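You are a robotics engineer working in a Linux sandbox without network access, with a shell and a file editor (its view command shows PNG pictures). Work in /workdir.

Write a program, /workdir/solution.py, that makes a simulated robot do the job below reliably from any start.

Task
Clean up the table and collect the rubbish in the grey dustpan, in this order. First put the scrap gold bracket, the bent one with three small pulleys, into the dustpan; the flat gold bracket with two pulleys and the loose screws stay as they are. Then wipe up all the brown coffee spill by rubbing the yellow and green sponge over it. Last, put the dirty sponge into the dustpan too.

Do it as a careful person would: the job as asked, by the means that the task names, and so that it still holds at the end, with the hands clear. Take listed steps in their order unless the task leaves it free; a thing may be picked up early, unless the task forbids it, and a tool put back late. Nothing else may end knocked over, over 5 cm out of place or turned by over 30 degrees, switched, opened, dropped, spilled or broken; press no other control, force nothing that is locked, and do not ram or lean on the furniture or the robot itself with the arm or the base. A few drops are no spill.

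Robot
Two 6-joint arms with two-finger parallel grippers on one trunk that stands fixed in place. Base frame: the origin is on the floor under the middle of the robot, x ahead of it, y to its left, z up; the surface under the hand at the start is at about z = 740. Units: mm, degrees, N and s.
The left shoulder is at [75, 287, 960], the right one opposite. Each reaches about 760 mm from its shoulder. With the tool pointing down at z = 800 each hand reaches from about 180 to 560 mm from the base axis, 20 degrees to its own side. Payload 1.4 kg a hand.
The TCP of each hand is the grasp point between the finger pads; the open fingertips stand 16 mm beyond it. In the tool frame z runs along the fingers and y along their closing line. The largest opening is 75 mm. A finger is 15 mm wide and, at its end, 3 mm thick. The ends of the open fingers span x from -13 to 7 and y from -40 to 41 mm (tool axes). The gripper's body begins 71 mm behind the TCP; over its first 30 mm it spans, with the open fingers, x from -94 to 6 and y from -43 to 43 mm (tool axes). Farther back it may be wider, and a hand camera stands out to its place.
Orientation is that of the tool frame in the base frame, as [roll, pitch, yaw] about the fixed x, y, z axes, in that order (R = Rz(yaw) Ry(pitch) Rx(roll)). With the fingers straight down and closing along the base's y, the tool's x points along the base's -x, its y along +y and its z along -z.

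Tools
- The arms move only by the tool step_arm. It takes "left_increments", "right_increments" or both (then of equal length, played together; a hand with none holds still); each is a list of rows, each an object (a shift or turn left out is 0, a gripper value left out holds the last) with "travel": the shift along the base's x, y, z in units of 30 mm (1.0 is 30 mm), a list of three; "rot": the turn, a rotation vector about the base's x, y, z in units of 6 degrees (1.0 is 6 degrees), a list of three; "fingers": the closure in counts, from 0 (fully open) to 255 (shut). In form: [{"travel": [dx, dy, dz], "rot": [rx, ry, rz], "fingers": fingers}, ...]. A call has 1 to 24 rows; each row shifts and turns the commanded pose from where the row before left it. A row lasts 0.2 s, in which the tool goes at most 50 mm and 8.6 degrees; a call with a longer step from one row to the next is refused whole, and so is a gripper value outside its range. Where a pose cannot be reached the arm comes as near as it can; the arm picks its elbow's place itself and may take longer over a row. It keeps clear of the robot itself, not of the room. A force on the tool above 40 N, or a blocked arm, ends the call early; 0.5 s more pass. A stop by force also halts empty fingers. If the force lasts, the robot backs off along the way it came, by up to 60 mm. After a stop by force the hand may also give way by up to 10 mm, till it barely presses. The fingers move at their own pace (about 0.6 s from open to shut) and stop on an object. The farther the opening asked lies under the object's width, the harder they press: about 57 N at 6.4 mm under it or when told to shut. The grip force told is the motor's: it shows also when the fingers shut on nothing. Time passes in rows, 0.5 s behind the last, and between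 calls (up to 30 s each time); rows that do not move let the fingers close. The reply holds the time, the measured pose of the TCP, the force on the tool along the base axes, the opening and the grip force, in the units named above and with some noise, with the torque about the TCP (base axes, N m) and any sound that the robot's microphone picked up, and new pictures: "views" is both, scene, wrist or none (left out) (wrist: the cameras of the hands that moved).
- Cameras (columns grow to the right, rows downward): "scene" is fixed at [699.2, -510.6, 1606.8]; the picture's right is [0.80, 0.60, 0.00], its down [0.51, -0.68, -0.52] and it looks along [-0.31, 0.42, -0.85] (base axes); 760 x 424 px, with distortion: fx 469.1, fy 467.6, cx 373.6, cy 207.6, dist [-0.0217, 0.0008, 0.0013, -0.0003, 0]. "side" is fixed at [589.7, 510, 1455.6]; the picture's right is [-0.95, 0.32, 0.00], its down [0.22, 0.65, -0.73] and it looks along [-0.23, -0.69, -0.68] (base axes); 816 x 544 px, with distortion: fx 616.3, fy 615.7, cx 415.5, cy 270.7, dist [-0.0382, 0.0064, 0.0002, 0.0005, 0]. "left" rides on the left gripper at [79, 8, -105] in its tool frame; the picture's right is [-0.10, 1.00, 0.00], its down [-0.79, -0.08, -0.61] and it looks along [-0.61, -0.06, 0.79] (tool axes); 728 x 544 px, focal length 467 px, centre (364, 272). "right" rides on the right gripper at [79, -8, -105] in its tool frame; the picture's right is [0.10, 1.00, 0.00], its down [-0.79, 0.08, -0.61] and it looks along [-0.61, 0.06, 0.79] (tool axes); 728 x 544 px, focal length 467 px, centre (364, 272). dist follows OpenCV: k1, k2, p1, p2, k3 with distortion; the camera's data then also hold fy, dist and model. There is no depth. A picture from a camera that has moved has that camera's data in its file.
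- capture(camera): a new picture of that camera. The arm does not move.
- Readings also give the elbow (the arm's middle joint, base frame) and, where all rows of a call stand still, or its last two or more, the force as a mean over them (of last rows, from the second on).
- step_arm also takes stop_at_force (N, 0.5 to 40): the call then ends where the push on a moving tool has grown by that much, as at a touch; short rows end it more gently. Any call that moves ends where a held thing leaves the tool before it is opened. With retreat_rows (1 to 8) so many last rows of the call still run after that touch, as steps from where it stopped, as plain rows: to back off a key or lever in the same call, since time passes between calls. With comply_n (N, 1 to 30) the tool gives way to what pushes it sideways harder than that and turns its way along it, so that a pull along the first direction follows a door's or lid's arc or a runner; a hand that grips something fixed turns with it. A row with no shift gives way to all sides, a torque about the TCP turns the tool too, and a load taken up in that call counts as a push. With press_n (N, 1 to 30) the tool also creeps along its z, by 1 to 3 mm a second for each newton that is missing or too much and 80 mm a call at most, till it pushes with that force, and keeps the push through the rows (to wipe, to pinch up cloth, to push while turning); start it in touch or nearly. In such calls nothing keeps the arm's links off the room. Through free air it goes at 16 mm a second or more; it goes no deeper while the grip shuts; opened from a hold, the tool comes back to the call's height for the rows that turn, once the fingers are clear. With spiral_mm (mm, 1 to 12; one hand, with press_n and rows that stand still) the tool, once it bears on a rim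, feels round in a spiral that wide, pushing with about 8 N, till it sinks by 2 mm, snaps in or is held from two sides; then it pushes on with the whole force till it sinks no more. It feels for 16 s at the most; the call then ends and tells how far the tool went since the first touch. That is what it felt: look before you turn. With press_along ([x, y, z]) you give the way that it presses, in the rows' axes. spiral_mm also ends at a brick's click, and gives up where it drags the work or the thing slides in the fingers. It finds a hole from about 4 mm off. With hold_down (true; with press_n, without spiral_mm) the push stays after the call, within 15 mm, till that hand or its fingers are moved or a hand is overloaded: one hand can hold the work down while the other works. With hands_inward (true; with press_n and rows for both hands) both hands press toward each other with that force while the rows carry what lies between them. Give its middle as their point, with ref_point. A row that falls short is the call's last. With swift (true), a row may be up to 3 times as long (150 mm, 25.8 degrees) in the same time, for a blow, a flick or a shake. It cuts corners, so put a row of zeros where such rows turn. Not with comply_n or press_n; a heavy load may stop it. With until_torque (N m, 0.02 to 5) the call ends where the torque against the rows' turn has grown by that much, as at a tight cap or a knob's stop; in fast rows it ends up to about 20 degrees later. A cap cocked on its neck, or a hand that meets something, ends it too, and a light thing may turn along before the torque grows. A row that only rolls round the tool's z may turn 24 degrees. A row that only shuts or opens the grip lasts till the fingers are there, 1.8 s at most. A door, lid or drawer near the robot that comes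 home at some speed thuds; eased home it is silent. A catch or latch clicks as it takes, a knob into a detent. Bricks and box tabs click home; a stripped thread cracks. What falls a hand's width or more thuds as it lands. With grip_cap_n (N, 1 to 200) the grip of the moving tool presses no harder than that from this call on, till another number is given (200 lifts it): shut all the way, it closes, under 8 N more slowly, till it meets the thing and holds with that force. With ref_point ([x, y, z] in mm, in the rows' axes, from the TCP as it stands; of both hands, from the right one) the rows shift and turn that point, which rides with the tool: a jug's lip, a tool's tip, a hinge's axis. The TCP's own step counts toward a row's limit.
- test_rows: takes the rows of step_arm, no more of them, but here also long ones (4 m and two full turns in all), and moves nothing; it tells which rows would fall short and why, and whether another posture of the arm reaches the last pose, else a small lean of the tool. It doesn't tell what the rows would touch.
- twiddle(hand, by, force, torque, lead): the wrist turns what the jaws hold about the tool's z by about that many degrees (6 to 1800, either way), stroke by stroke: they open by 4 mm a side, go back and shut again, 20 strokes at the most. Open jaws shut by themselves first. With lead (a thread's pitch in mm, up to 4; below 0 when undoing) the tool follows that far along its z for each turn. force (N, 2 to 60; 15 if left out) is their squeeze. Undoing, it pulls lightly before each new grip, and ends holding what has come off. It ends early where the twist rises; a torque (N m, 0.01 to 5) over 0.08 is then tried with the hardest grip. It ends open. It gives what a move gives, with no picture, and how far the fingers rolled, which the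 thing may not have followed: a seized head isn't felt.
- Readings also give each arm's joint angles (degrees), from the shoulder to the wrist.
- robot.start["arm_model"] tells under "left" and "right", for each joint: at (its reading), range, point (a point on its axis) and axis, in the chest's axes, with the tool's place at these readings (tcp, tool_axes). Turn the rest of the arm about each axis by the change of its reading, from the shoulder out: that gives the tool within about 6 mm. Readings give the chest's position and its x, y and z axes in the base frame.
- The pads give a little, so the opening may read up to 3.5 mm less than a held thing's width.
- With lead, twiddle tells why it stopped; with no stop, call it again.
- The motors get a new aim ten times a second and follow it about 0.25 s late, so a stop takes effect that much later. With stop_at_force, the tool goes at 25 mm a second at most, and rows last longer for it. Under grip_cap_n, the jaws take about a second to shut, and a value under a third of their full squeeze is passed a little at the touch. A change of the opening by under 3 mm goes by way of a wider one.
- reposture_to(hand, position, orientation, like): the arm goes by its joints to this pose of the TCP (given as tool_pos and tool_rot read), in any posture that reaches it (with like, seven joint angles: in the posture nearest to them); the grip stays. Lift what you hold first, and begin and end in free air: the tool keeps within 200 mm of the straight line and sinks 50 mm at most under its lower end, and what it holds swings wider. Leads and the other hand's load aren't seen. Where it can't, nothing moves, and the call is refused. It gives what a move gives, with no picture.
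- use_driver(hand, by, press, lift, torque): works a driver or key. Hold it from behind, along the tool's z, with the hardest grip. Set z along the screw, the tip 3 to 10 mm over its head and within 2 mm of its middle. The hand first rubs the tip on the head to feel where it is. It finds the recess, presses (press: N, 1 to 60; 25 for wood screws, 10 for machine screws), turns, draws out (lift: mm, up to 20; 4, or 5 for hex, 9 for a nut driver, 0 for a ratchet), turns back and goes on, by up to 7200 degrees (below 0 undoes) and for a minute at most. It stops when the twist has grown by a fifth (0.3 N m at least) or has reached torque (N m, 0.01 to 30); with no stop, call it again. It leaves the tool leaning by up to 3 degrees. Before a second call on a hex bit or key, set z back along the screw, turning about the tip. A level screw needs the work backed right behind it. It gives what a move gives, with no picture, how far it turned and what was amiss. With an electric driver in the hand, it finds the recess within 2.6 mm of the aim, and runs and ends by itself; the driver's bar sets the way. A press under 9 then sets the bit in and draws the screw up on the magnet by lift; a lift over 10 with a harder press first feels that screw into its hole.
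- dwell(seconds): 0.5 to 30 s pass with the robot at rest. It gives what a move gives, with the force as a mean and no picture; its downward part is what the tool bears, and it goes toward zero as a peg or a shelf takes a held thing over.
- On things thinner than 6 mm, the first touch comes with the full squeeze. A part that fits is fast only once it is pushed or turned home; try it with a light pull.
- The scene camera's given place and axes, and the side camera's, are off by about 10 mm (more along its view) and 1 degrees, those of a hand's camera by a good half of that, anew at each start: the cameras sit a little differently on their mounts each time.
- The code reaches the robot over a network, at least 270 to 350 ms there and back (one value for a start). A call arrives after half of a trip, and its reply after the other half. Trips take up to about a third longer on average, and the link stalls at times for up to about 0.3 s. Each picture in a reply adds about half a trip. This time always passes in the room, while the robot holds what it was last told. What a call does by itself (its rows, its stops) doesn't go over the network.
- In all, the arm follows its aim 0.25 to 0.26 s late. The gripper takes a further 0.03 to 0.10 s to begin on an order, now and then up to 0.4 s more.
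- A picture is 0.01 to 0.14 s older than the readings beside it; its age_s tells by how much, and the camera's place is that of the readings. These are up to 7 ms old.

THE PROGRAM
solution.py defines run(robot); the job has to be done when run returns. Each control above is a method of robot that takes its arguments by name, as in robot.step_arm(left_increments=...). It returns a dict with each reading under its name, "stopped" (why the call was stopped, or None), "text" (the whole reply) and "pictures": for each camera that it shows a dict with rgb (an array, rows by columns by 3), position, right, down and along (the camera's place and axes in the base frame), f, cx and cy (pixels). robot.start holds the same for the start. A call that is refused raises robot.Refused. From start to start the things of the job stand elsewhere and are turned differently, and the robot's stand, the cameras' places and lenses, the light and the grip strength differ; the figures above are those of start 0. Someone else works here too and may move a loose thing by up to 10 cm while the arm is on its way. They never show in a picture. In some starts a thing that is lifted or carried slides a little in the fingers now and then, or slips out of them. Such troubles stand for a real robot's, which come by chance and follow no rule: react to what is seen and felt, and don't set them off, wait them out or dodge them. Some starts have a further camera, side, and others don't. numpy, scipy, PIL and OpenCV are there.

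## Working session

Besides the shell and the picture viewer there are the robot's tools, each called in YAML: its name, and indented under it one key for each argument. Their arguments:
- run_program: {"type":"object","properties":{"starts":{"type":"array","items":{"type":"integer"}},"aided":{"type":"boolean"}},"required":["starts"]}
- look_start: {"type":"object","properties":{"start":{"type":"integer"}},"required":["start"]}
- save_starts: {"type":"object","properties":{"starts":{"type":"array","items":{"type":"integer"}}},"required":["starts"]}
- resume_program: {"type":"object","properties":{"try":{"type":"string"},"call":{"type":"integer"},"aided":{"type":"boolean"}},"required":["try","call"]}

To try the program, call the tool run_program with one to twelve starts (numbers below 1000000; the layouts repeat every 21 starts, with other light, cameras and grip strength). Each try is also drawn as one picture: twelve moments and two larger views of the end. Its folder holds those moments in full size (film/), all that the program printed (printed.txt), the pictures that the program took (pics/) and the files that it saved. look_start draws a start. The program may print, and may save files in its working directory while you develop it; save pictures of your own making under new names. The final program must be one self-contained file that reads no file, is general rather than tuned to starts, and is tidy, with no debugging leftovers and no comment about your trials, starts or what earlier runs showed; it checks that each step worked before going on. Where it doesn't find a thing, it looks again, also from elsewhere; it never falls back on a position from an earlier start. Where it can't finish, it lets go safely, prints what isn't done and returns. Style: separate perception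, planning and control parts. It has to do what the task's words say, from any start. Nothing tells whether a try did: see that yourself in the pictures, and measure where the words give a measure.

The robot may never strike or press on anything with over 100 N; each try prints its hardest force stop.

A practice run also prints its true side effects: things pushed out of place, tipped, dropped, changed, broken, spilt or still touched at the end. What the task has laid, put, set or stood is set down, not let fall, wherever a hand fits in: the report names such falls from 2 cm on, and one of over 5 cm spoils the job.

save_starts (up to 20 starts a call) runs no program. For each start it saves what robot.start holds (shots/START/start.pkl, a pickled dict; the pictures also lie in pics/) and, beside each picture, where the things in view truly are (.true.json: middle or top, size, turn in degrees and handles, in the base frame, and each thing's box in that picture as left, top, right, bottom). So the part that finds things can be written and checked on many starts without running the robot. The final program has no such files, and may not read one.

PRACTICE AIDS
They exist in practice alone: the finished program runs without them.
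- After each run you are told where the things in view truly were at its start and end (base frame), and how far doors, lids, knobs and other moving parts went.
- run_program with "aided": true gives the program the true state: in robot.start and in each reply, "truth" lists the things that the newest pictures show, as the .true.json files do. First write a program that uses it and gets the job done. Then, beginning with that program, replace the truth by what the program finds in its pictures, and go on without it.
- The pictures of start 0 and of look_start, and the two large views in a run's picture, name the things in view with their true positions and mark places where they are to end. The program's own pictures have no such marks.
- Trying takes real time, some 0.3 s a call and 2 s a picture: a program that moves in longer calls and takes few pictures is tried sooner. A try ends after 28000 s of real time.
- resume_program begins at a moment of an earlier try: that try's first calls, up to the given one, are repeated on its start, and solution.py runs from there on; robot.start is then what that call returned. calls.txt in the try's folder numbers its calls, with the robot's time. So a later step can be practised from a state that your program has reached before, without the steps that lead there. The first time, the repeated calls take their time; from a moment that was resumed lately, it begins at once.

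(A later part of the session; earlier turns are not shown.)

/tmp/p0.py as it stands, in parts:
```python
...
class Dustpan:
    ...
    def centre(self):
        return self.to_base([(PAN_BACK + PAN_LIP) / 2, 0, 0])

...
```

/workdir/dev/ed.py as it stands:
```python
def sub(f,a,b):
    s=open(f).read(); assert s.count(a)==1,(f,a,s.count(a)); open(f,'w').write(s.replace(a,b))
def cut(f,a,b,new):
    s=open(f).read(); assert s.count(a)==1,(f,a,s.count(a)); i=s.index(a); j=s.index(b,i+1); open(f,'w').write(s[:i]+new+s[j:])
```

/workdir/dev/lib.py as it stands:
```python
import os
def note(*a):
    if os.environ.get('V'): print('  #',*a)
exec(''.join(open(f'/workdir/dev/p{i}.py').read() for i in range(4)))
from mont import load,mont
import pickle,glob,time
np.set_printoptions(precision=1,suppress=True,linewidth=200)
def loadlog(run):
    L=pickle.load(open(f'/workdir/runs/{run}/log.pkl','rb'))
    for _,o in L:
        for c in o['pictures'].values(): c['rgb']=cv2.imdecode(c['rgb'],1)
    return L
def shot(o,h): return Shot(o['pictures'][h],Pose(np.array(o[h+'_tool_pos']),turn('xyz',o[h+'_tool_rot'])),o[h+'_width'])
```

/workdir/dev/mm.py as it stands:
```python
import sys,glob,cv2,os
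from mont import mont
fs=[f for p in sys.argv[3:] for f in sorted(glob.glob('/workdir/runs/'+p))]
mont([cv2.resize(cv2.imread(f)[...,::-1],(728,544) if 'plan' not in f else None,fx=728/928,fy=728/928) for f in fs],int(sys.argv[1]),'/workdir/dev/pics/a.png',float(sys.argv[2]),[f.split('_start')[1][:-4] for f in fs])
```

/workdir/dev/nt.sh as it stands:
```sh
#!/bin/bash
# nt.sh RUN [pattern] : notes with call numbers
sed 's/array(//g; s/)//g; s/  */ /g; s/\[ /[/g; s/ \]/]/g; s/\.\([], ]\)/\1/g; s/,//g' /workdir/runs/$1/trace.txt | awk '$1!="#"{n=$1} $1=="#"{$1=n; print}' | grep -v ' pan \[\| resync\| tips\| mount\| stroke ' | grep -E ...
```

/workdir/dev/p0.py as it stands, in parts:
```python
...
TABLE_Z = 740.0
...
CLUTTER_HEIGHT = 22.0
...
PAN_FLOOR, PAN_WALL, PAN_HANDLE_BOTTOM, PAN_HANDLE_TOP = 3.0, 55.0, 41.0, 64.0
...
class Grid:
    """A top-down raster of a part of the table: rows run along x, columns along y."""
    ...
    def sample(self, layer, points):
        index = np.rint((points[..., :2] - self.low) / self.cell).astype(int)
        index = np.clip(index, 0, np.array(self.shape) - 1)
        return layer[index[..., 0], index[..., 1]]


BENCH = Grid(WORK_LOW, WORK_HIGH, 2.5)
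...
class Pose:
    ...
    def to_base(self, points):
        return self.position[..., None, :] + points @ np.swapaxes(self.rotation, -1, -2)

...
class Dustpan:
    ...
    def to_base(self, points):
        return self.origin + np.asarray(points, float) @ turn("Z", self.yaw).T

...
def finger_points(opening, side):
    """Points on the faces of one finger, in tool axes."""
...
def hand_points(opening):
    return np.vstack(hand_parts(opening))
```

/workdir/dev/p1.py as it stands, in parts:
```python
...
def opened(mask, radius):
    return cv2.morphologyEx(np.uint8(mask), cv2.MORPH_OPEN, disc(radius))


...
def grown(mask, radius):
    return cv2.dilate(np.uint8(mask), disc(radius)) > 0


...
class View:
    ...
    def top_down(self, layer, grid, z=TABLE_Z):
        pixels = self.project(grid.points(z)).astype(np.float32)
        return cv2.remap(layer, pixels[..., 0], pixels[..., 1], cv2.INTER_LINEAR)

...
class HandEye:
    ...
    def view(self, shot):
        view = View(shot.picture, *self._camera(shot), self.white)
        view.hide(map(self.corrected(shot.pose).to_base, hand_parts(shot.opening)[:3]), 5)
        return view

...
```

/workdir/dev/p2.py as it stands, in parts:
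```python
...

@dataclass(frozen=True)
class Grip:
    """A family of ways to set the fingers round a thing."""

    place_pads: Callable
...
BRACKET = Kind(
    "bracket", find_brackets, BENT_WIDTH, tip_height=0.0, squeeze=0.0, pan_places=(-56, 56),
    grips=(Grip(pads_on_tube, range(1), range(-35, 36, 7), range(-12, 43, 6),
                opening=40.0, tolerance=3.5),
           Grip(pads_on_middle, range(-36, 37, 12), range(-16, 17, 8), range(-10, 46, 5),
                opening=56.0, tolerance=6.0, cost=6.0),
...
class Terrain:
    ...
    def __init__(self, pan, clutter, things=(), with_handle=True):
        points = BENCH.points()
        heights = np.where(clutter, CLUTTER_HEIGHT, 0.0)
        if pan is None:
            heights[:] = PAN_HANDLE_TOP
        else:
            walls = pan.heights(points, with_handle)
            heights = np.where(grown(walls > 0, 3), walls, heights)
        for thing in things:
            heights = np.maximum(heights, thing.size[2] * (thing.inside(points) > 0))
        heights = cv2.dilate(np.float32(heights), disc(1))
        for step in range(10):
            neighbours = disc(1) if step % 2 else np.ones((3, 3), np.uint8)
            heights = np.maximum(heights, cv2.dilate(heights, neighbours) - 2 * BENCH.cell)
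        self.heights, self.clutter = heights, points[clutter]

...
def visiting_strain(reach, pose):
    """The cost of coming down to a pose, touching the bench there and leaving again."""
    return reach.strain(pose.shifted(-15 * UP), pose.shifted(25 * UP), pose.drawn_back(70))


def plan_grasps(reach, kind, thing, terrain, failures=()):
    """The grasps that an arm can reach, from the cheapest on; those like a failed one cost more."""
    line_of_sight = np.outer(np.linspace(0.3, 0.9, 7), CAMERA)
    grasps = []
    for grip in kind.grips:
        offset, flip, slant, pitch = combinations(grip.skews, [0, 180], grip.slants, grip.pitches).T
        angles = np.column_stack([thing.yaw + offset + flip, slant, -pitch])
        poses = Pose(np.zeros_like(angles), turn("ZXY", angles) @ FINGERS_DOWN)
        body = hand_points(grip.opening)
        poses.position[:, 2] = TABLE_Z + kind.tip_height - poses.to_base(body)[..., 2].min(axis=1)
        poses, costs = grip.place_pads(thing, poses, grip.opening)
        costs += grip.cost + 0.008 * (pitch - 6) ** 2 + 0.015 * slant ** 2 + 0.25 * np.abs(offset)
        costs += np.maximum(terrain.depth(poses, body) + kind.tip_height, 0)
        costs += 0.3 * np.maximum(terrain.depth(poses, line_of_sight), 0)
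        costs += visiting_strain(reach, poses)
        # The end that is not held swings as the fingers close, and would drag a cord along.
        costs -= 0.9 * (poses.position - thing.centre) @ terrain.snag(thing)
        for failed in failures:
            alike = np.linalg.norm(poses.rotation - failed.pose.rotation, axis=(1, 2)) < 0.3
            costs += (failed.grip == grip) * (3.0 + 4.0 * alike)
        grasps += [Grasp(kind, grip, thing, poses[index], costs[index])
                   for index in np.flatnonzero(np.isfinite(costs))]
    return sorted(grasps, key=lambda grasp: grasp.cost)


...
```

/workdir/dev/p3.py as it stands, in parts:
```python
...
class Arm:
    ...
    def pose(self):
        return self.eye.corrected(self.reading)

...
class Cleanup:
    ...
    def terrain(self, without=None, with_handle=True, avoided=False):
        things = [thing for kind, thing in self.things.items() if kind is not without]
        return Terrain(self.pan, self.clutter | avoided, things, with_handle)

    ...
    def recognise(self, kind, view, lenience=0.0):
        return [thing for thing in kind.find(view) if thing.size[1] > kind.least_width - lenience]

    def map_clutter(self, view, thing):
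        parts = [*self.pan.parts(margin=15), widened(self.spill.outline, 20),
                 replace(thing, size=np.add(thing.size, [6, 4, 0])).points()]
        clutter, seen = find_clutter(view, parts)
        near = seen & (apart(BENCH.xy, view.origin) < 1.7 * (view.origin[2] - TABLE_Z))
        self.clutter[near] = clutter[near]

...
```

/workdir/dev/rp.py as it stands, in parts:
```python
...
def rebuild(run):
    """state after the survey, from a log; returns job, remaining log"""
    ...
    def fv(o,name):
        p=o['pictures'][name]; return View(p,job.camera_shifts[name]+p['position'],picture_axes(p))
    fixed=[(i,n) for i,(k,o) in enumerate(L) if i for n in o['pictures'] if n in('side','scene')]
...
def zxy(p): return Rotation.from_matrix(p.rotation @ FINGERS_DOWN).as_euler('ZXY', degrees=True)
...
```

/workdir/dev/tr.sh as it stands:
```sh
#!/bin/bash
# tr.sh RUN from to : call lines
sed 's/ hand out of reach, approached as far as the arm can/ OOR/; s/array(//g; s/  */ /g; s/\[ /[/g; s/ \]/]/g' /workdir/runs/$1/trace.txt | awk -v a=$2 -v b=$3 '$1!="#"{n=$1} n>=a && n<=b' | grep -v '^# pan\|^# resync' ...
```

run_program:
  starts: [20001,20002,20003,20005,20013,20016]
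  aided: true

```text
start 20001: the program ran to its end; ended at 458 s after 277 calls; force stops 0; side effects: none; picture: runs/053_start20001/film.png
truly, at the start (base frame, mm): three pulley bracket middle [590.0, -138.0, 753.0], turned -112.0 degrees; dustpan middle [434.0, -361.0, 772.0], turned 89.0 degrees; sponge middle [504.0, 225.0, 756.0]; dial cord pulley middle [583.0, -132.0, 756.0], turned to -0.0 degrees (shut 0.0, open 360.0); dial cord pulley middle [600.0, -119.0, 744.0], turned to 0.0 degrees (shut 0.0, open 360.0); snapped dial cord middle [647.0, -96.0, 751.0]; dial cord pulley middle [620.0, 72.0, 749.0], turned to -0.0 degrees (shut 0.0, open 360.0)
truly, at the end (base frame, mm): three pulley bracket middle [481.0, -358.0, 756.0], turned 136.0 degrees; dustpan middle [434.0, -417.0, 772.0], turned 95.0 degrees; sponge middle [397.0, -369.0, 760.0]; dial cord pulley middle [479.0, -361.0, 764.0], turned to 49.3 degrees (shut 0.0, open 360.0); dial cord pulley middle [490.0, -358.0, 756.0], turned to -4.0 degrees (shut 0.0, open 360.0); dial cord pulley middle [503.0, -367.0, 760.0], turned to -36.8 degrees (shut 0.0, open 360.0); parts scale tare button middle [414.0, 595.0, 759.0], slid to -0.0 (shut 0.0, open 2.0); cross screwdriver middle [605.0, 310.0, 755.0], turned -82.0 degrees; sorting tray middle [628.0, -385.0, 750.0], turned -90.0 degrees; parts scale middle [500.0, 650.0, 749.0], turned -90.0 degrees
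truly, parts that move: dial cord pulley turns from 0 (shut) to 360 (open) degrees: -0 at the start, -0 to -0 on the way, -0 at the end; dial cord pulley turns from 0 (shut) to 360 (open) degrees: 0 at the start, 0 to 0 on the way, 0 at the end; dial cord pulley turns from 0 (shut) to 360 (open) degrees: -0 at the start, -0 to -0 on the way, -0 at the end; dial cord pulley turns from 0 (shut) to 360 (open) degrees: -0 at the start, -0 to -0 on the way, -0 at the end; dial cord pulley turns from 0 (shut) to 360 (open) degrees: -0 at the start, -0 to -0 on the way, -0 at the end; parts scale tare button slides from 0 (shut) to 2 (open) mm: -0 at the start, -0 to -0 on the way, -0 at the end; dial cord pulley turns from 0 (shut) to 360 (open) degrees: -0 at the start, -0 to -0 on the way, -0 at the end; dial cord pulley turns from 0 (shut) to 360 (open) degrees: 0.4 at the start, 0.4 to 0.4 on the way, 0.4 at the end
DROP B [555.7, -180.7, 816.3] [538.0, -204.0, 752.0]
TROUBLE the right arm was stopped: the held thing left the tool
PAN DOUBT
DROP S [441.0, 153.9, 824.6] [448.0, 148.0, 756.0]
TROUBLE the left arm was stopped: the held thing left the tool
Done: the bracket and the sponge lie in the dustpan and the coffee is wiped up.

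start 20002: the program ran to its end; ended at 505 s after 285 calls; force stops 0; side effects: sorting tray was pushed out of place; picture: runs/053_start20002/film.png
truly, at the start (base frame, mm): three pulley bracket middle [643.0, -216.0, 753.0], turned 153.0 degrees; dustpan middle [426.0, -273.0, 772.0], turned 91.0 degrees; sponge middle [466.0, 157.0, 756.0]; dial cord pulley middle [649.0, -210.0, 756.0], turned to -0.0 degrees (shut 0.0, open 360.0); dial cord pulley middle [662.0, -227.0, 744.0], turned to 0.0 degrees (shut 0.0, open 360.0); snapped dial cord middle [647.0, -96.0, 751.0]; split washer middle [629.0, -66.0, 740.0], turned -28.0 degrees; sorting tray middle [628.0, -385.0, 750.0], turned -90.0 degrees; 8 mm pan head screw middle [606.0, 3.0, 746.0], turned 52.0 degrees; 13 mm flat washer middle [623.0, -21.0, 740.0], turned -39.0 degrees; dial cord pulley middle [620.0, 72.0, 749.0], turned to -0.0 degrees (shut 0.0, open 360.0); dial cord spring middle [664.0, -77.0, 742.0], turned -19.0 degrees
truly, at the end (base frame, mm): three pulley bracket middle [347.0, -205.0, 756.0], turned 144.0 degrees; dustpan middle [422.0, -276.0, 772.0], turned 91.0 degrees; sponge middle [448.0, -228.0, 760.0]; sorting tray middle [350.0, -386.0, 780.0], turned -89.0 degrees; dial cord pulley middle [346.0, -208.0, 764.0], turned to -24.2 degrees (shut 0.0, open 360.0); dial cord pulley middle [370.0, -211.0, 760.0], turned to 89.5 degrees (shut 0.0, open 360.0); dial cord pulley middle [356.0, -204.0, 756.0], turned to -0.1 degrees (shut 0.0, open 360.0); parts scale tare button middle [414.0, 595.0, 759.0], slid to -0.0 (shut 0.0, open 2.0); cross screwdriver middle [605.0, 310.0, 755.0], turned -82.0 degrees; parts scale middle [500.0,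 650.0, 749.0], turned -90.0 degrees
truly, parts that move: dial cord pulley turns from 0 (shut) to 360 (open) degrees: -0 at the start, -0 to -0 on the way, -0 at the end; dial cord pulley turns from 0 (shut) to 360 (open) degrees: 0 at the start, 0 to 0 on the way, 0 at the end; dial cord pulley turns from 0 (shut) to 360 (open) degrees: -0 at the start, -0 to -0 on the way, -0 at the end; dial cord pulley turns from 0 (shut) to 360 (open) degrees: -0 at the start, -0 to -0 on the way, -0 at the end; dial cord pulley turns from 0 (shut) to 360 (open) degrees: -0 at the start, -0 to 89.5 on the way, 89.5 at the end; parts scale tare button slides from 0 (shut) to 2 (open) mm: -0 at the start, -0 to -0 on the way, -0 at the end; dial cord pulley turns from 0 (shut) to 360 (open) degrees: -0 at the start, -0 to -0 on the way, -0 at the end; dial cord pulley turns from 0 (shut) to 360 (open) degrees: 0.8 at the start, 0.8 to 2.4 on the way, 2.4 at the end
DROP B [620.6, -220.9, 806.7] [619.0, -257.0, 752.0]
TROUBLE the right arm was stopped: the held thing left the tool
DROP S [464.8, 143.5, 825.9] [459.0, 135.0, 756.0]
TROUBLE the left arm was stopped: the held thing left the tool
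Done: the bracket and the sponge lie in the dustpan and the coffee is wiped up.

start 20003: the program ran to its end; ended at 446 s after 266 calls; force stops 0; side effects: none; picture: runs/053_start20003/film.png
truly, at the start (base frame, mm): three pulley bracket middle [538.0, -91.0, 753.0], turned -156.0 degrees; dustpan middle [373.0, -377.0, 772.0], turned 83.0 degrees; sponge middle [406.0, 307.0, 756.0]; dial cord pulley middle [570.0, 122.0, 749.0], turned to -0.0 degrees (shut 0.0, open 360.0); 7 mm pan head screw middle [542.0, 27.0, 742.0], turned -39.0 degrees; 8 mm pan head screw middle [556.0, 53.0, 746.0], turned 52.0 degrees; dial cord pulley middle [537.0, -82.0, 756.0], turned to -0.0 degrees (shut 0.0, open 360.0); two pulley bracket middle [579.0, 110.0, 746.0], turned -90.0 degrees; dial pointer carriage middle [588.0, 79.0, 747.0], turned -86.0 degrees; 13 mm flat washer middle [573.0, 29.0, 740.0], turned -39.0 degrees; dial cord pulley middle [599.0, 101.0, 749.0], turned to -0.0 degrees (shut 0.0, open 360.0); dial cord pulley middle [558.0, -84.0, 744.0], turned to 0.0 degrees (shut 0.0, open 360.0); 12.8 mm crowned washer middle [611.0, 48.0, 740.0], turned -73.0 degrees; snapped dial cord middle [597.0, -46.0, 751.0]; cross screwdriver middle [555.0, 360.0, 755.0], turned -82.0 degrees; sorting tray middle [578.0, -335.0, 750.0], turned -90.0 degrees
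truly, at the end (base frame, mm): three pulley bracket middle [326.0, -326.0, 757.0], turned -121.0 degrees; dustpan middle [373.0, -377.0, 772.0], turned 83.0 degrees; sponge middle [426.0, -338.0, 760.0]; dial cord pulley middle [321.0, -319.0, 760.0], turned to 150.3 degrees (shut 0.0, open 360.0); dial cord pulley middle [331.0, -322.0, 751.0], turned to 0.3 degrees (shut 0.0, open 360.0); dial cord pulley middle [339.0, -309.0, 748.0], turned to -28.6 degrees (shut 0.0, open 360.0); cross screwdriver middle [555.0, 360.0, 755.0], turned -82.0 degrees; sorting tray middle [578.0, -335.0, 750.0], turned -90.0 degrees; parts scale tare button middle [364.0, 645.0, 759.0], slid to -0.0 (shut 0.0, open 2.0); pliers middle [622.0, 403.0, 748.0], turned 105.0 degrees; dial cord pulley middle [570.0, 122.0, 749.0], turned to -0.0 degrees (shut 0.0, open 360.0); receiver power button middle [652.0, 455.0, 790.0], slid to -0.0 (shut 0.0, open 2.0); two pulley bracket middle [579.0, 110.0, 746.0], turned -90.0 degrees; receiver band knob middle [688.0, 346.0, 790.0], turned to 0.0 degrees (shut 0.0, open 120.0); 5 mm pan head screw middle [554.0, 59.0, 742.0], turned -162.0 degrees; 7 mm pan head screw middle [549.0, 53.0, 742.0], turned 179.0 degrees
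truly, parts that move: dial cord pulley turns from 0 (shut) to 360 (open) degrees: -0 at the start, -0 to -0 on the way, -0 at the end; dial cord pulley turns from 0 (shut) to 360 (open) degrees: -0 at the start, -0 to -0 on the way, -0 at the end; dial cord pulley turns from 0 (shut) to 360 (open) degrees: -0 at the start, -0 to -0 on the way, -0 at the end; dial cord pulley turns from 0 (shut) to 360 (open) degrees: 0 at the start, 0 to 0 on the way, 0 at the end; dial cord pulley turns from 0 (shut) to 360 (open) degrees: -0 at the start, -0 to -0 on the way, -0 at the end; parts scale tare button slides from 0 (shut) to 2 (open) mm: -0 at the start, -0 to -0 on the way, -0 at the end; receiver power button slides from 0 (shut) to 2 (open) mm: -0 at the start, -0 to -0 on the way, -0 at the end; receiver band knob turns from 0 (shut) to 120 (open) degrees: 0 at the start, 0 to 0 on the way, 0 at the end
DROP B [441.1, -194.1, 805.4] [413.0, -146.0, 753.0]
TROUBLE the right arm was stopped: the held thing left the tool
DROP S [398.9, 191.9, 823.8] [410.0, 187.0, 756.0]
TROUBLE the left arm was stopped: the held thing left the tool
Done: the bracket and the sponge lie in the dustpan and the coffee is wiped up.

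start 20005: the program ran to its end; ended at 473 s after 239 calls; force stops 0; side effects: dustpan was pushed out of place; dust sponge was laid on the spill, not wiped over it; picture: runs/053_start20005/film.png
truly, at the start (base frame, mm): three pulley bracket middle [604.0, -140.0, 753.0], turned 94.0 degrees; dustpan middle [445.0, -232.0, 772.0], turned -90.0 degrees; sponge middle [428.0, 301.0, 756.0]; 8 mm pan head screw middle [606.0, 53.0, 746.0], turned 52.0 degrees; dial cord pulley middle [620.0, 122.0, 749.0], turned to -0.0 degrees (shut 0.0, open 360.0); 12.2 mm crowned washer middle [607.0, 52.0, 743.0], turned -19.0 degrees; 7 mm pan head screw middle [604.0, 36.0, 742.0], turned 114.0 degrees; two pulley bracket middle [630.0, 110.0, 746.0], turned -90.0 degrees; dial pointer carriage middle [638.0, 79.0, 747.0], turned -86.0 degrees; 13 mm flat washer middle [623.0, 29.0, 740.0], turned -39.0 degrees; dial cord pulley middle [650.0, 101.0, 749.0], turned to -0.0 degrees (shut 0.0, open 360.0); 7 mm pan head screw middle [627.0, -5.0, 742.0], turned 147.0 degrees; 7 mm pan head screw middle [635.0, 12.0, 742.0], turned 1.0 degrees; split washer middle [629.0, -16.0, 740.0], turned -28.0 degrees; 12.8 mm crowned washer middle [661.0, 48.0, 740.0], turned -73.0 degrees
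truly, at the end (base frame, mm): three pulley bracket middle [471.0, -52.0, 756.0], turned 32.0 degrees; dustpan middle [452.0, -36.0, 795.0], turned -156.0 degrees; sponge middle [428.0, 301.0, 756.0]; cross screwdriver middle [605.0, 360.0, 755.0], turned -82.0 degrees; dial cord pulley middle [455.0, -64.0, 745.0], turned to -598.8 degrees (shut 0.0, open 360.0); dial cord pulley middle [472.0, -60.0, 761.0], turned to -43.5 degrees (shut 0.0, open 360.0); dial cord pulley middle [468.0, -56.0, 749.0], turned to -208.8 degrees (shut 0.0, open 360.0); sorting tray middle [628.0, -335.0, 750.0], turned -90.0 degrees
truly, parts that move: dial cord pulley turns from 0 (shut) to 360 (open) degrees: -0 at the start, -0 to -0 on the way, -0 at the end; dial cord pulley turns from 0 (shut) to 360 (open) degrees: -0 at the start, -0 to -0 on the way, -0 at the end; dial cord pulley turns from 0 (shut) to 360 (open) degrees: 0 at the start, 0 to 0 on the way, 0 at the end; dial cord pulley turns from 0 (shut) to 360 (open) degrees: -0 at the start, -0 to -0 on the way, -0 at the end; dial cord pulley turns from 0 (shut) to 360 (open) degrees: -0 at the start, -0 to -0 on the way, -0 at the end; dial cord pulley turns from 0 (shut) to 360 (open) degrees: -0 at the start, -0 to -0 on the way, -0 at the end; dial cord pulley turns from 0 (shut) to 360 (open) degrees: 131.5 at the start, 131.5 to 131.5 on the way, 131.5 at the end; dial cord pulley turns from 0 (shut) to 360 (open) degrees: -0.2 at the start, -0.2 to -0.2 on the way, -0.2 at the end
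PAN DOUBT
DROP B [595.0, -143.6, 850.6] [567.0, -138.0, 752.0]
TROUBLE the right arm was stopped: the held thing left the tool
TROUBLE the fingers missed the bracket
PAN DOUBT
TROUBLE the fingers met something on their way down to the bracket
PAN DOUBT
PAN DOUBT
TROUBLE the bracket is not seen in the dustpan
TROUBLE the fingers met something on their way down to the bracket
TROUBLE the right arm did not get where it was sent
Not done: put the bent bracket into the dustpan; wipe up the coffee; put the sponge into the dustpan (the right arm did not get where it was sent).
final look Trouble('the left arm did not get where it was sent')

start 20013: the program ran to its end; ended at 468 s after 279 calls; force stops 0; side effects: none; picture: runs/053_start20013/film.png
truly, at the start (base frame, mm): three pulley bracket middle [679.0, -134.0, 753.0], turned -74.0 degrees; dustpan middle [445.0, -232.0, 772.0], turned -90.0 degrees; sponge middle [451.0, 140.0, 756.0]; dial cord pulley middle [620.0, 122.0, 749.0], turned to -0.0 degrees (shut 0.0, open 360.0); snapped dial cord middle [647.0, -46.0, 751.0]; dial cord pulley middle [670.0, -134.0, 756.0], turned to -0.0 degrees (shut 0.0, open 360.0); two pulley bracket middle [630.0, 110.0, 746.0], turned -90.0 degrees; dial pointer carriage middle [638.0, 79.0, 747.0], turned -86.0 degrees
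truly, at the end (base frame, mm): three pulley bracket middle [483.0, -282.0, 753.0], turned 77.0 degrees; dustpan middle [445.0, -232.0, 772.0], turned -90.0 degrees; sponge middle [407.0, -270.0, 760.0]; dial cord pulley middle [478.0, -302.0, 764.0], turned to 51.5 degrees (shut 0.0, open 360.0); dial cord pulley middle [482.0, -287.0, 760.0], turned to 1.0 degrees (shut 0.0, open 360.0); dial cord pulley middle [475.0, -284.0, 748.0], turned to -32.6 degrees (shut 0.0, open 360.0); cross screwdriver middle [605.0, 360.0, 755.0], turned -82.0 degrees; parts scale tare button middle [414.0, 645.0, 759.0], slid to -0.0 (shut 0.0, open 2.0); sorting tray middle [628.0, -335.0, 750.0], turned -90.0 degrees
truly, parts that move: dial cord pulley turns from 0 (shut) to 360 (open) degrees: -0 at the start, -0 to -0 on the way, -0 at the end; dial cord pulley turns from 0 (shut) to 360 (open) degrees: -0 at the start, -0 to -0 on the way, -0 at the end; dial cord pulley turns from 0 (shut) to 360 (open) degrees: -0 at the start, -0 to -0 on the way, -0 at the end; dial cord pulley turns from 0 (shut) to 360 (open) degrees: -0 at the start, -0 to -0 on the way, -0 at the end; dial cord pulley turns from 0 (shut) to 360 (open) degrees: 0 at the start, 0 to 0 on the way, 0 at the end; dial cord pulley turns from 0 (shut) to 360 (open) degrees: -0 at the start, -0 to -0 on the way, -0 at the end; parts scale tare button slides from 0 (shut) to 2 (open) mm: -0 at the start, -0 to -0 on the way, -0 at the end; dial cord pulley turns from 0 (shut) to 360 (open) degrees: 0.1 at the start, 0.1 to 0.1 on the way, 0.1 at the end
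DROP B [547.1, -262.4, 835.1] [522.0, -219.0, 752.0]
TROUBLE the right arm was stopped: the held thing left the tool
DROP S [449.5, 57.1, 840.2] [460.0, 60.0, 756.0]
TROUBLE the left arm was stopped: the held thing left the tool
Done: the bracket and the sponge lie in the dustpan and the coffee is wiped up.

start 20016: the program did not end by itself; ended at 344 s after 179 calls; force stops 0; side effects: the physics blew up; dust sponge was dropped, not set down; sponge was let fall 10 cm into its place; picture: runs/053_start20016/film.png
truly, at the start (base frame, mm): three pulley bracket middle [626.0, -179.0, 753.0], turned -153.0 degrees; dustpan middle [395.0, -282.0, 772.0], turned -90.0 degrees; sponge middle [328.0, 75.0, 756.0]; snapped dial cord middle [597.0, -96.0, 751.0]; dial cord pulley middle [625.0, -170.0, 756.0], turned to -0.0 degrees (shut 0.0, open 360.0); sorting tray middle [578.0, -385.0, 750.0], turned -90.0 degrees; dial cord pulley middle [570.0, 72.0, 749.0], turned to -0.0 degrees (shut 0.0, open 360.0); two pulley bracket middle [580.0, 60.0, 746.0], turned -90.0 degrees; dial cord spring middle [614.0, -77.0, 742.0], turned -19.0 degrees; dial pointer carriage middle [588.0, 29.0, 747.0], turned -86.0 degrees; dial cord pulley middle [599.0, 51.0, 749.0], turned to -0.0 degrees (shut 0.0, open 360.0); 12.8 mm crowned washer middle [614.0, -54.0, 740.0], turned -56.0 degrees; snapped dial cord middle [650.0, -98.0, 748.0]; 12.8 mm crowned washer middle [611.0, -2.0, 740.0], turned -73.0 degrees; 12.4 mm flat washer middle [633.0, -7.0, 740.0], turned -90.0 degrees
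truly, parts that move: dial cord pulley turns from 0 (shut) to 360 (open) degrees: -0 at the start, -0 to -0 on the way, -0 at the end; dial cord pulley turns from 0 (shut) to 360 (open) degrees: -0 at the start, -0 to -0 on the way, -0 at the end; dial cord pulley turns from 0 (shut) to 360 (open) degrees: -0 at the start, -0 to -0 on the way, -0 at the end; dial cord pulley turns from 0 (shut) to 360 (open) degrees: -0 at the start, -0 to -0 on the way, -0 at the end; parts scale tare button slides from 0 (shut) to 2 (open) mm: -0 at the start, -0 to -0 on the way, -0 at the end; dial cord pulley turns from 0 (shut) to 360 (open) degrees: -0 at the start, -0 to -0 on the way, -0 at the end; receiver band knob turns from 0 (shut) to 120 (open) degrees: 0 at the start, 0 to 0 on the way, 0 at the end; dial cord pulley turns from 0 (shut) to 360 (open) degrees: 0 at the start, 0 to 0 on the way, 0 at the end
DROP B [534.2, -216.4, 846.4] [562.0, -235.0, 752.0]
TROUBLE the right arm was stopped: the held thing left the tool
TROUBLE the bracket is not in the hand
TROUBLE some coffee is left on the table
DROP S [404.5, -131.3, 878.7] [516.0, -107.0, 756.0]
TROUBLE the right arm was stopped: the held thing left the tool
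```

```bash
cd /workdir/dev; for s in 20002 20005 20016; do echo == $s; ./nt.sh 053_start$s 'DROP|plan|held|TROUBLE|touch|blind' 200 | sed -n '/DROP/,$p' | sed 's/ at \[[^]]*\]//; s/posture \[[^]]*\]//; s/thought.*//; s/blind.*/blind/' | head -${n:-12}; done; ls ../runs/053_start20002/d00* ../runs/053_start20005/d0[01]* | xargs -n1 basename | tr '\n' ' '; python mm.py 4 0.55 '053_start20002/d00[679]*' '053_start20002/d010*' '053_start20005/d00[679]*' '053_start20005/d010*'
```

```text
== 20002
63 DROP
64 TROUBLE the right arm was stopped: the held thing left the tool
66 bracket held 0.00 w 0.0 None in hand [33.1 -24.6 54.7] 
75 plan right bracket open 56.0 cost 38.75  zxy [-7.9 -8 -30] thing yaw 148.08 slack 37.57
89 touch 6.69 -10.17
90 bracket blind
94 bracket held 0.34 w 23.7 None in hand [16.6 12.3 -2.3] 
94 plan right bracket open 56.0 cost 4.74  zxy [-37.9 -7.8 -31] thing yaw 117.88 slack 133.92
96 bracket held 0.34 w 23.0 None in hand [15.9 8 -3.4] 
122 plan left sponge open 75.0 cost 13.63  zxy [-68.9 0 -18] thing yaw -68.88 slack 121.53
138 touch -1.22 0.0
144 sponge held 1.00 w 36.9 None in hand [4.7 0.1 10.7] 
== 20005
52 DROP
53 TROUBLE the right arm was stopped: the held thing left the tool
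55 bracket held 0.01 w 0.0 None in hand [55.6 20.7 82.3] 
62 plan right bracket open 56.0 cost 67.39  zxy [65.5 8 -30] thing yaw 65.53 slack 25.18
75 touch 13.83 0.59
76 bracket blind
87 TROUBLE the fingers missed the bracket
93 plan right bracket open 56.0 cost 54.29  zxy [-30.9 8 -30] thing yaw 113.08 slack 32.44
98 bracket blind
102 touch 48.08 0.0
102 TROUBLE the fingers met something on their way down to the bracket
105 plan right bracket open 56.0 cost 70.39  zxy [71.2 -8 -35] thing yaw 95.16 slack 31.03
== 20016
48 DROP
49 TROUBLE the right arm was stopped: the held thing left the tool
51 bracket held 0.06 w 0.1 None in hand [1.4 -23.9 98.8] 
51 plan right bracket open 56.0 cost 2.77  zxy [-53.2 7.7 -31.3] thing yaw 115.1 slack 151.61
53 bracket held 0.00 w 0.1 None in hand [-20.1 114.9 90.1] 
58 TROUBLE the bracket is not in the hand
61 plan right bracket open 56.0 cost 11.44  zxy [47.5 0 -20] thing yaw 215.53 slack 57.44
74 touch 5.58 -5.26
79 bracket held 0.31 w 21.3 None in hand [-3.4 -11.2 9] 
79 plan right bracket open 56.0 cost 3.71  zxy [-57.4 -0.1 -20.6] thing yaw 112.16 slack 109.84
81 bracket held 0.32 w 21.3 None in hand [-8.3 -3.3 9.2] 
111 plan right sponge open 75.0 cost 62.93  zxy [81.5 -8 0] thing yaw 81.47 slack 28.57
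d001_bracket_examine.jpg d002_plan.jpg d003_bracket_servo.jpg d004_bracket_blind.jpg d005_bracket_servo.jpg d006_bracket_servo.jpg d007_bracket_held.jpg d008_plan.jpg d009_bracket_held.jpg d001_bracket_examine.jpg d002_plan.jpg d003_bracket_servo.jpg d004_bracket_blind.jpg d005_bracket_held.jpg d006_plan.jpg d007_bracket_held.jpg d008_bracket_examine.jpg d009_plan.jpg d010_bracket_servo.jpg d011_bracket_blind.jpg d012_bracket_examine.jpg d013_plan.jpg d014_bracket_blind.jpg d015_bracket_examine.jpg d016_plan.jpg d017_bracket_servo.jpg d018_bracket_servo.jpg d019_bracket_held.jpg 
```

View /workdir/dev/pics/a.png

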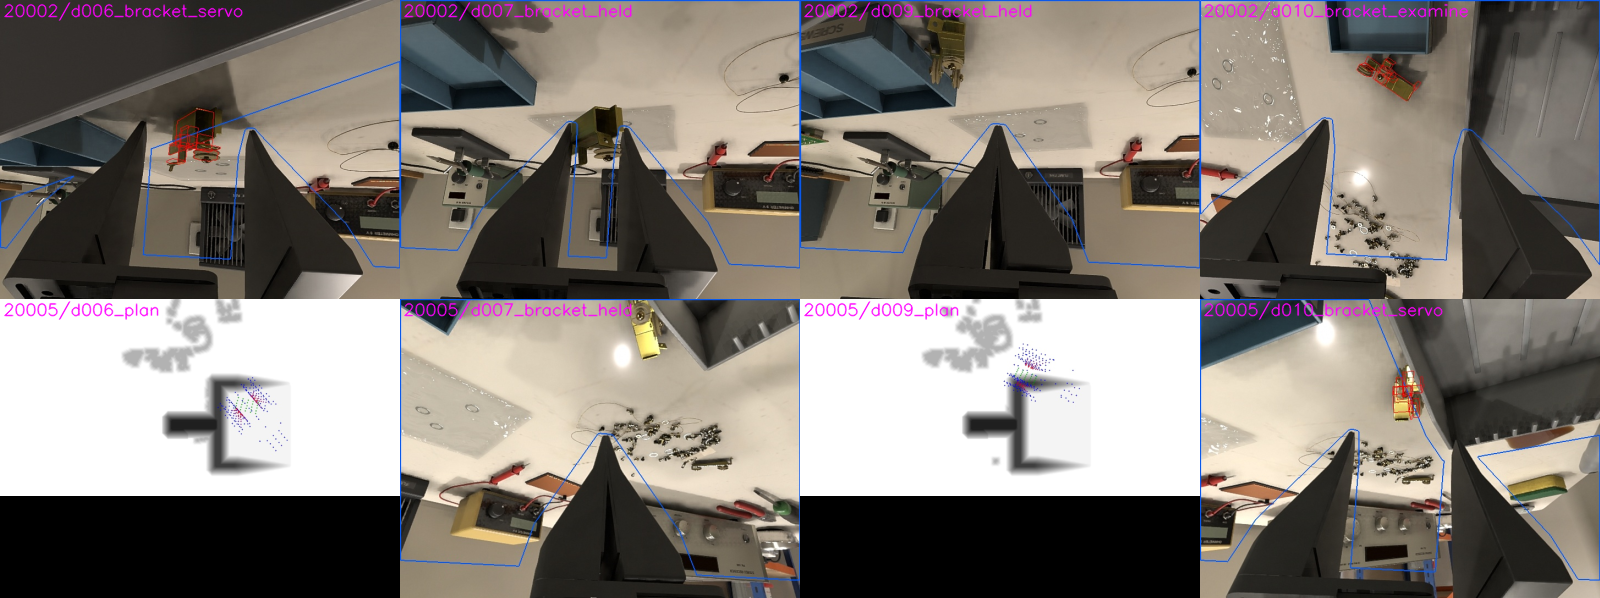

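```bash
cd /workdir/dev; ./nt.sh 053_start20016 'DROP|plan|held|TROUBLE|touch|blind|stains|wipe' 200 | sed -n '/plan right sponge/,$p' | sed 's/ at \[[^]]*\]//; s/posture \[[^]]*\]//; s/thought.*//; s/blind.*/blind/' | cut -c1-110; ./tr.sh 053_start20016 178 190 130; python mm.py 4 0.55 '053_start20002/d01[1234]*' $(cd ../runs; ls 053_start20016/d0* | tail -4)
```

```text
111 plan right sponge open 75.0 cost 62.93  zxy [81.5 -8 0] thing yaw 81.47 slack 28.57
126 touch 3.42 -0.11
133 sponge held 0.99 w 37.2 None in hand [-2.9 -4.6 19.8] 
133 wipe 63.68 entry [407.5 32.3 775.3] [423.9 -12.6 374.3 -9.7 425.8 -12.7 376.1 -9.8 427.6 -12.8 377.9 -9.9]
135 sponge held 1.00 w 37.2 None in hand [-4.2 -4.7 17.6] 
146 rub touch -4.37
166 plan right sponge open 75.0 cost 1.21  zxy [6.4 -7.4 0.8] thing yaw 5.73 slack 134.24
168 sponge held 1.00 w 37.0 None in hand [-15.4 -3.2 14.7] 
171 stains 0 0.89
173 stains 78 0.73
175 stains 573 1.0
175 TROUBLE some coffee is left on the table
175 wipe 135.24 entry [407.5 32.3 775.3] [436.3 -23.4 386.7 -20.5 437.6 -23.5 387.9 -20.5 438.8 -23.5 389.2 -2
176 DROP
177 TROUBLE the right arm was stopped: the held thing left the tool
```

View /workdir/dev/pics/a.png

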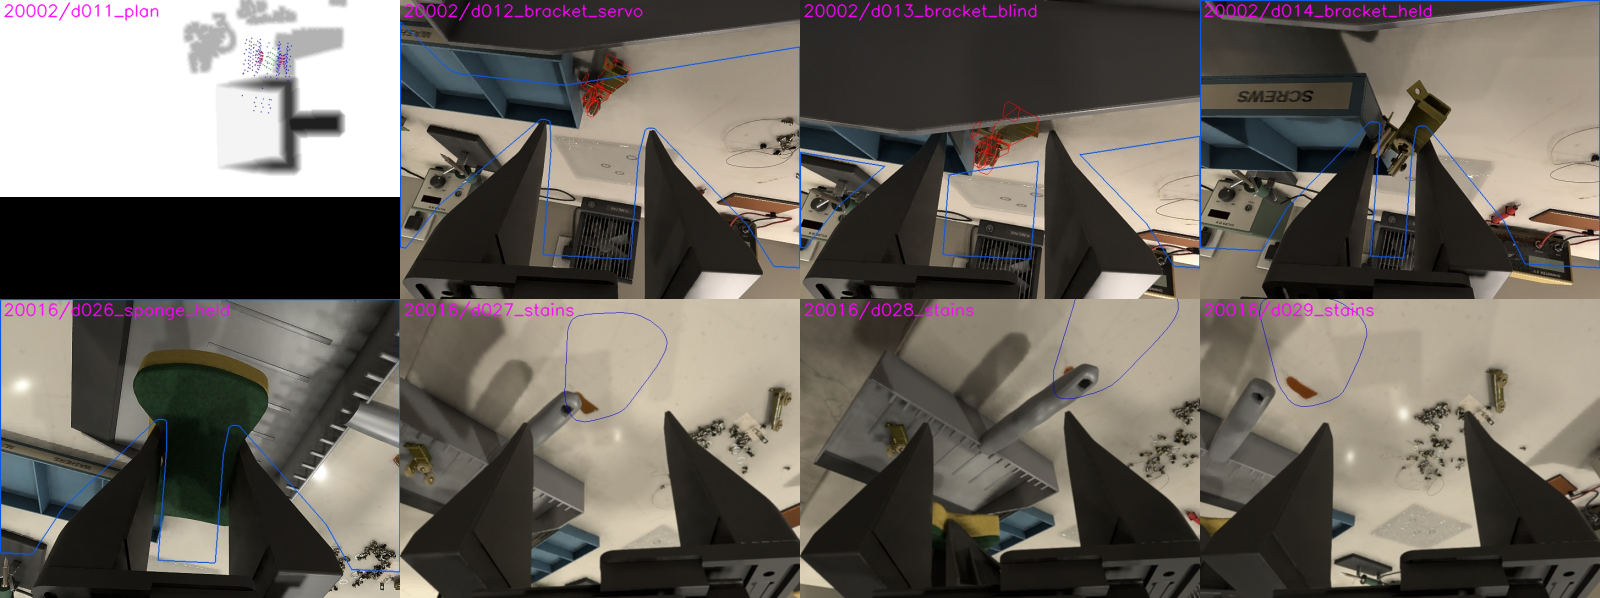

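```bash
cd /workdir/dev; ./nt.sh 029_start73 'plan|held|TROUBLE' 110 | head -5; python - <<'P'
from ed import *
sub('p2.py','''        heights = np.where(clutter, CLUTTER_HEIGHT, 0.0)
        if pan is None:
            heights[:] = PAN_HANDLE_TOP
        else:
            walls = pan.heights(points, with_handle)
            heights = np.where(grown(walls > 0, 3), walls, heights)
        for thing in things:
''','''        walls = pan.heights(points, with_handle) if pan else np.full(BENCH.shape, PAN_HANDLE_TOP)
        loose = clutter & ~grown(walls > 0, 3)
        self.solids = walls + CLUTTER_HEIGHT * grown(opened(loose, 6), 2) * (walls == 0)
        heights = walls + CLUTTER_HEIGHT * loose
        for thing in things:
''')
sub('p2.py','''

@dataclass
class Grasp:''','''
    def blocks(self, pose, opening):
        """Whether a wall or something bulky stands where the fingers would close."""
        swept = [finger_points(width, side) for width in np.arange(opening, 0, -5)
                 for side in (-1, 1)]
        points = pose.to_base(np.vstack(swept))
        heights = BENCH.sample(self.solids, points)
        return np.max(TABLE_Z + heights - points[..., 2], axis=-1) > 10


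@dataclass
class Grasp:''')
sub('p2.py','''        costs += visiting_strain(reach, poses)
        # The end''','''        costs += visiting_strain(reach, poses) + 100 * terrain.blocks(poses, grip.opening)
        # The end''')
P
cat > g20.py <<'P'
from rp import *
import sys
from multiprocessing import Pool
def one(a):
    run,_,k=a.partition(':')
    try:
        job,L=rebuild(run); arm=job.arms[1]
        o=next(o for i,o in L if 'right' in o['pictures'] and i>=int(k or 0)); v=arm.eye.view(shot(o,'right'))
        th=job.recognise(BRACKET,v)[0]; job.map_clutter(v,th)
    except Exception as e: return a+' '+repr(e)[:30]
    T=job.terrain(without=BRACKET); t=time.time(); G=plan_grasps(arm.reach,BRACKET,th,T); t=time.time()-t
    g=G[0]; b=T.blocks; T.blocks=lambda *a:0; g0=plan_grasps(arm.reach,BRACKET,th,T)[0]
    same=abs(g.cost-g0.cost)<1e-6
    return a[9:]+(' ok' if same else f' WAS {g0.grip.opening} {g0.cost:.0f} NOW {g.grip.opening} {g.cost:.0f} {zxy(g.pose)} {t:.1f}s')
with Pool(3) as p: print(' | '.join(p.map(one,sys.argv[1:])))
P
OMP_NUM_THREADS=1 python g20.py 053_start20002:68 053_start20005:57 053_start20001:62 053_start20013:58 $(cd ../runs; ls -d 049* 051* 052* 045*)
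```

```text
28 plan right bracket open 56.0 cost 24.61 at [641.3 -208 761.3] posture [10.4 32.1 -16.7 -38.3] zxy [-30.3 8 
58 TROUBLE the right arm was stopped: stopped in row 6 (right hand: the held thing left the tool; the commande
60 bracket held 0.24 w 0.7 None
68 plan right bracket open 56.0 cost 33.82 at [648.7 -212.1 761.3] posture [8.2 35.1 -7.4 -24.2] zxy [-15.8 8 
86 bracket held 0.36 w 10.2 None
20002:68 ok | 053_start20005:57 IndexError('list index out of  | 20001:62 ok | 20013:58 ok | 66 ok | 70 ok | 73 ok | 75 ok | 76 ok | 77 ok | 79 ok | 81 ok | 83 ok | 76 ok | 78 ok | 80 ok | 82 ok | 84 ok | 85 ok | 88 ok | 92 ok | 86 ok | 87 ok | 89 ok | 90 ok | 91 ok | 93 ok | 94 ok | 95 ok | 1000 ok | 1001 ok | 1002 ok | 1003 ok | 1004 ok | 1005 ok | 1006 ok | 1007 ok | 1008 ok | 1009 ok | 1012 ok | 1016 ok
```

```bash
cd /workdir/dev; for s in 20001 20002 20005 20013 20003 20016; do ./nt.sh 053_start$s 'bracket examine' 60 | tr '\n' '|'; echo; done; cat > g21.py <<'P'
from rp import *
import sys
ims=[]
for a in sys.argv[1:]:
    run,_,k=a.partition(':'); job,L=rebuild(run); arm=job.arms[1]
    o=next(o for i,o in L if 'right' in o['pictures'] and i>=int(k or 0)); v=arm.eye.view(shot(o,'right'))
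    th=job.recognise(BRACKET,v)[0]; job.map_clutter(v,th)
    T=job.terrain(without=BRACKET); G=plan_grasps(arm.reach,BRACKET,th,T); g=G[0]
    print(a,g.grip.opening,'%.0f'%g.cost,zxy(g.pose),T.blocks(g.pose,g.grip.opening))
    gr=Grid(th.centre[:2]-110,th.centre[:2]+110,0.5); im=v.top_down(o['pictures']['right']['rgb'],gr)
    for m,c in ((job.clutter,(0,255,0)),(T.solids>10,(255,0,0))):
        im[cv2.morphologyEx(np.uint8(BENCH.sample(m,gr.xy)),cv2.MORPH_GRADIENT,np.ones((2,2)))>0]=c
    for p in g.pose.to_base(hand_points(g.grip.opening)):
        u=(p[:2]-gr.low)/0.5
        if p[2]<765: cv2.circle(im,(int(u[1]),int(u[0])),2,(0,0,255) if p[2]<752 else (0,200,255),-1)
    ims.append(im[::-1,::-1,::-1])
cv2.imwrite('pics/a.png',np.hstack(ims))
P
python g21.py 053_start20002:71 053_start20005:59
```

```text
29 bracket examine ([585.8 -140.7 753.5] 231 [55.7 29.7 27] |60 bracket examine ([532.2 -208.8 753.5] 177 [57.2 25.3 27] |108 bracket examine ([473.8 -363 753.5] 134 [58 25.5 27] Tru|
29 bracket examine ([656.3 -218.9 753.5] 138 [54.4 28.4 27] |75 bracket examine ([619.2 -267.9 753.5] 148 [55.6 27.4 27] |118 bracket examine ([345.8 -203.1 753.5] 141 [57.6 27.1 27]|
29 bracket examine ([604.5 -137.6 753.5] 77 [59.9 32.5 27] T|62 bracket examine ([566.9 -134.7 753.5] 66 [57.9 23.2 27] T|90 bracket examine ([612 -124.7 753.5] 113 [57.3 29.1 27] Tr|105 bracket examine ([620.2 -128.2 753.5] 95 [58.1 30.6 27] |160 bracket examine ([510.3 -159.7 753.5] 22 [55.1 24.4 27] |163 bracket examine ([510.3 -159.6 753.5] 22 [56.2 24.7 27] |193 bracket examine ([510 -159.2 753.5] 21 [56.2 23.8 27] Tr|
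29 bracket examine ([665.9 -116 753.5] -91 [54.7 32.2 27] Tr|63 bracket examine ([512.4 -207.3 753.5] 232 [60.7 26.3 27] |109 bracket examine ([466.8 -271.5 753.5] 93 [57.9 27.9 27] |
29 bracket examine ([552.3 -89.4 753.5] 186 [54.8 28.7 27] T|61 bracket examine ([422.2 -146.4 753.5] 171 [56.3 28 27] Tr|106 bracket examine ([326.4 -323.9 753.5] 221 [57.9 29.2 27]|
29 bracket examine ([619.3 -169.4 753.5] 189 [54.5 29.7 27] |61 bracket examine ([558.1 -232.6 753.5] 216 [58.4 25.6 27] |103 bracket examine ([309 -261.2 753.5] 127 [56.8 26.2 27] T|
053_start20002:71 56.0 22 [-34.2   0.  -30. ] False
053_start20005:59 56.0 33 [ 53.7   0.  -20. ] False
```

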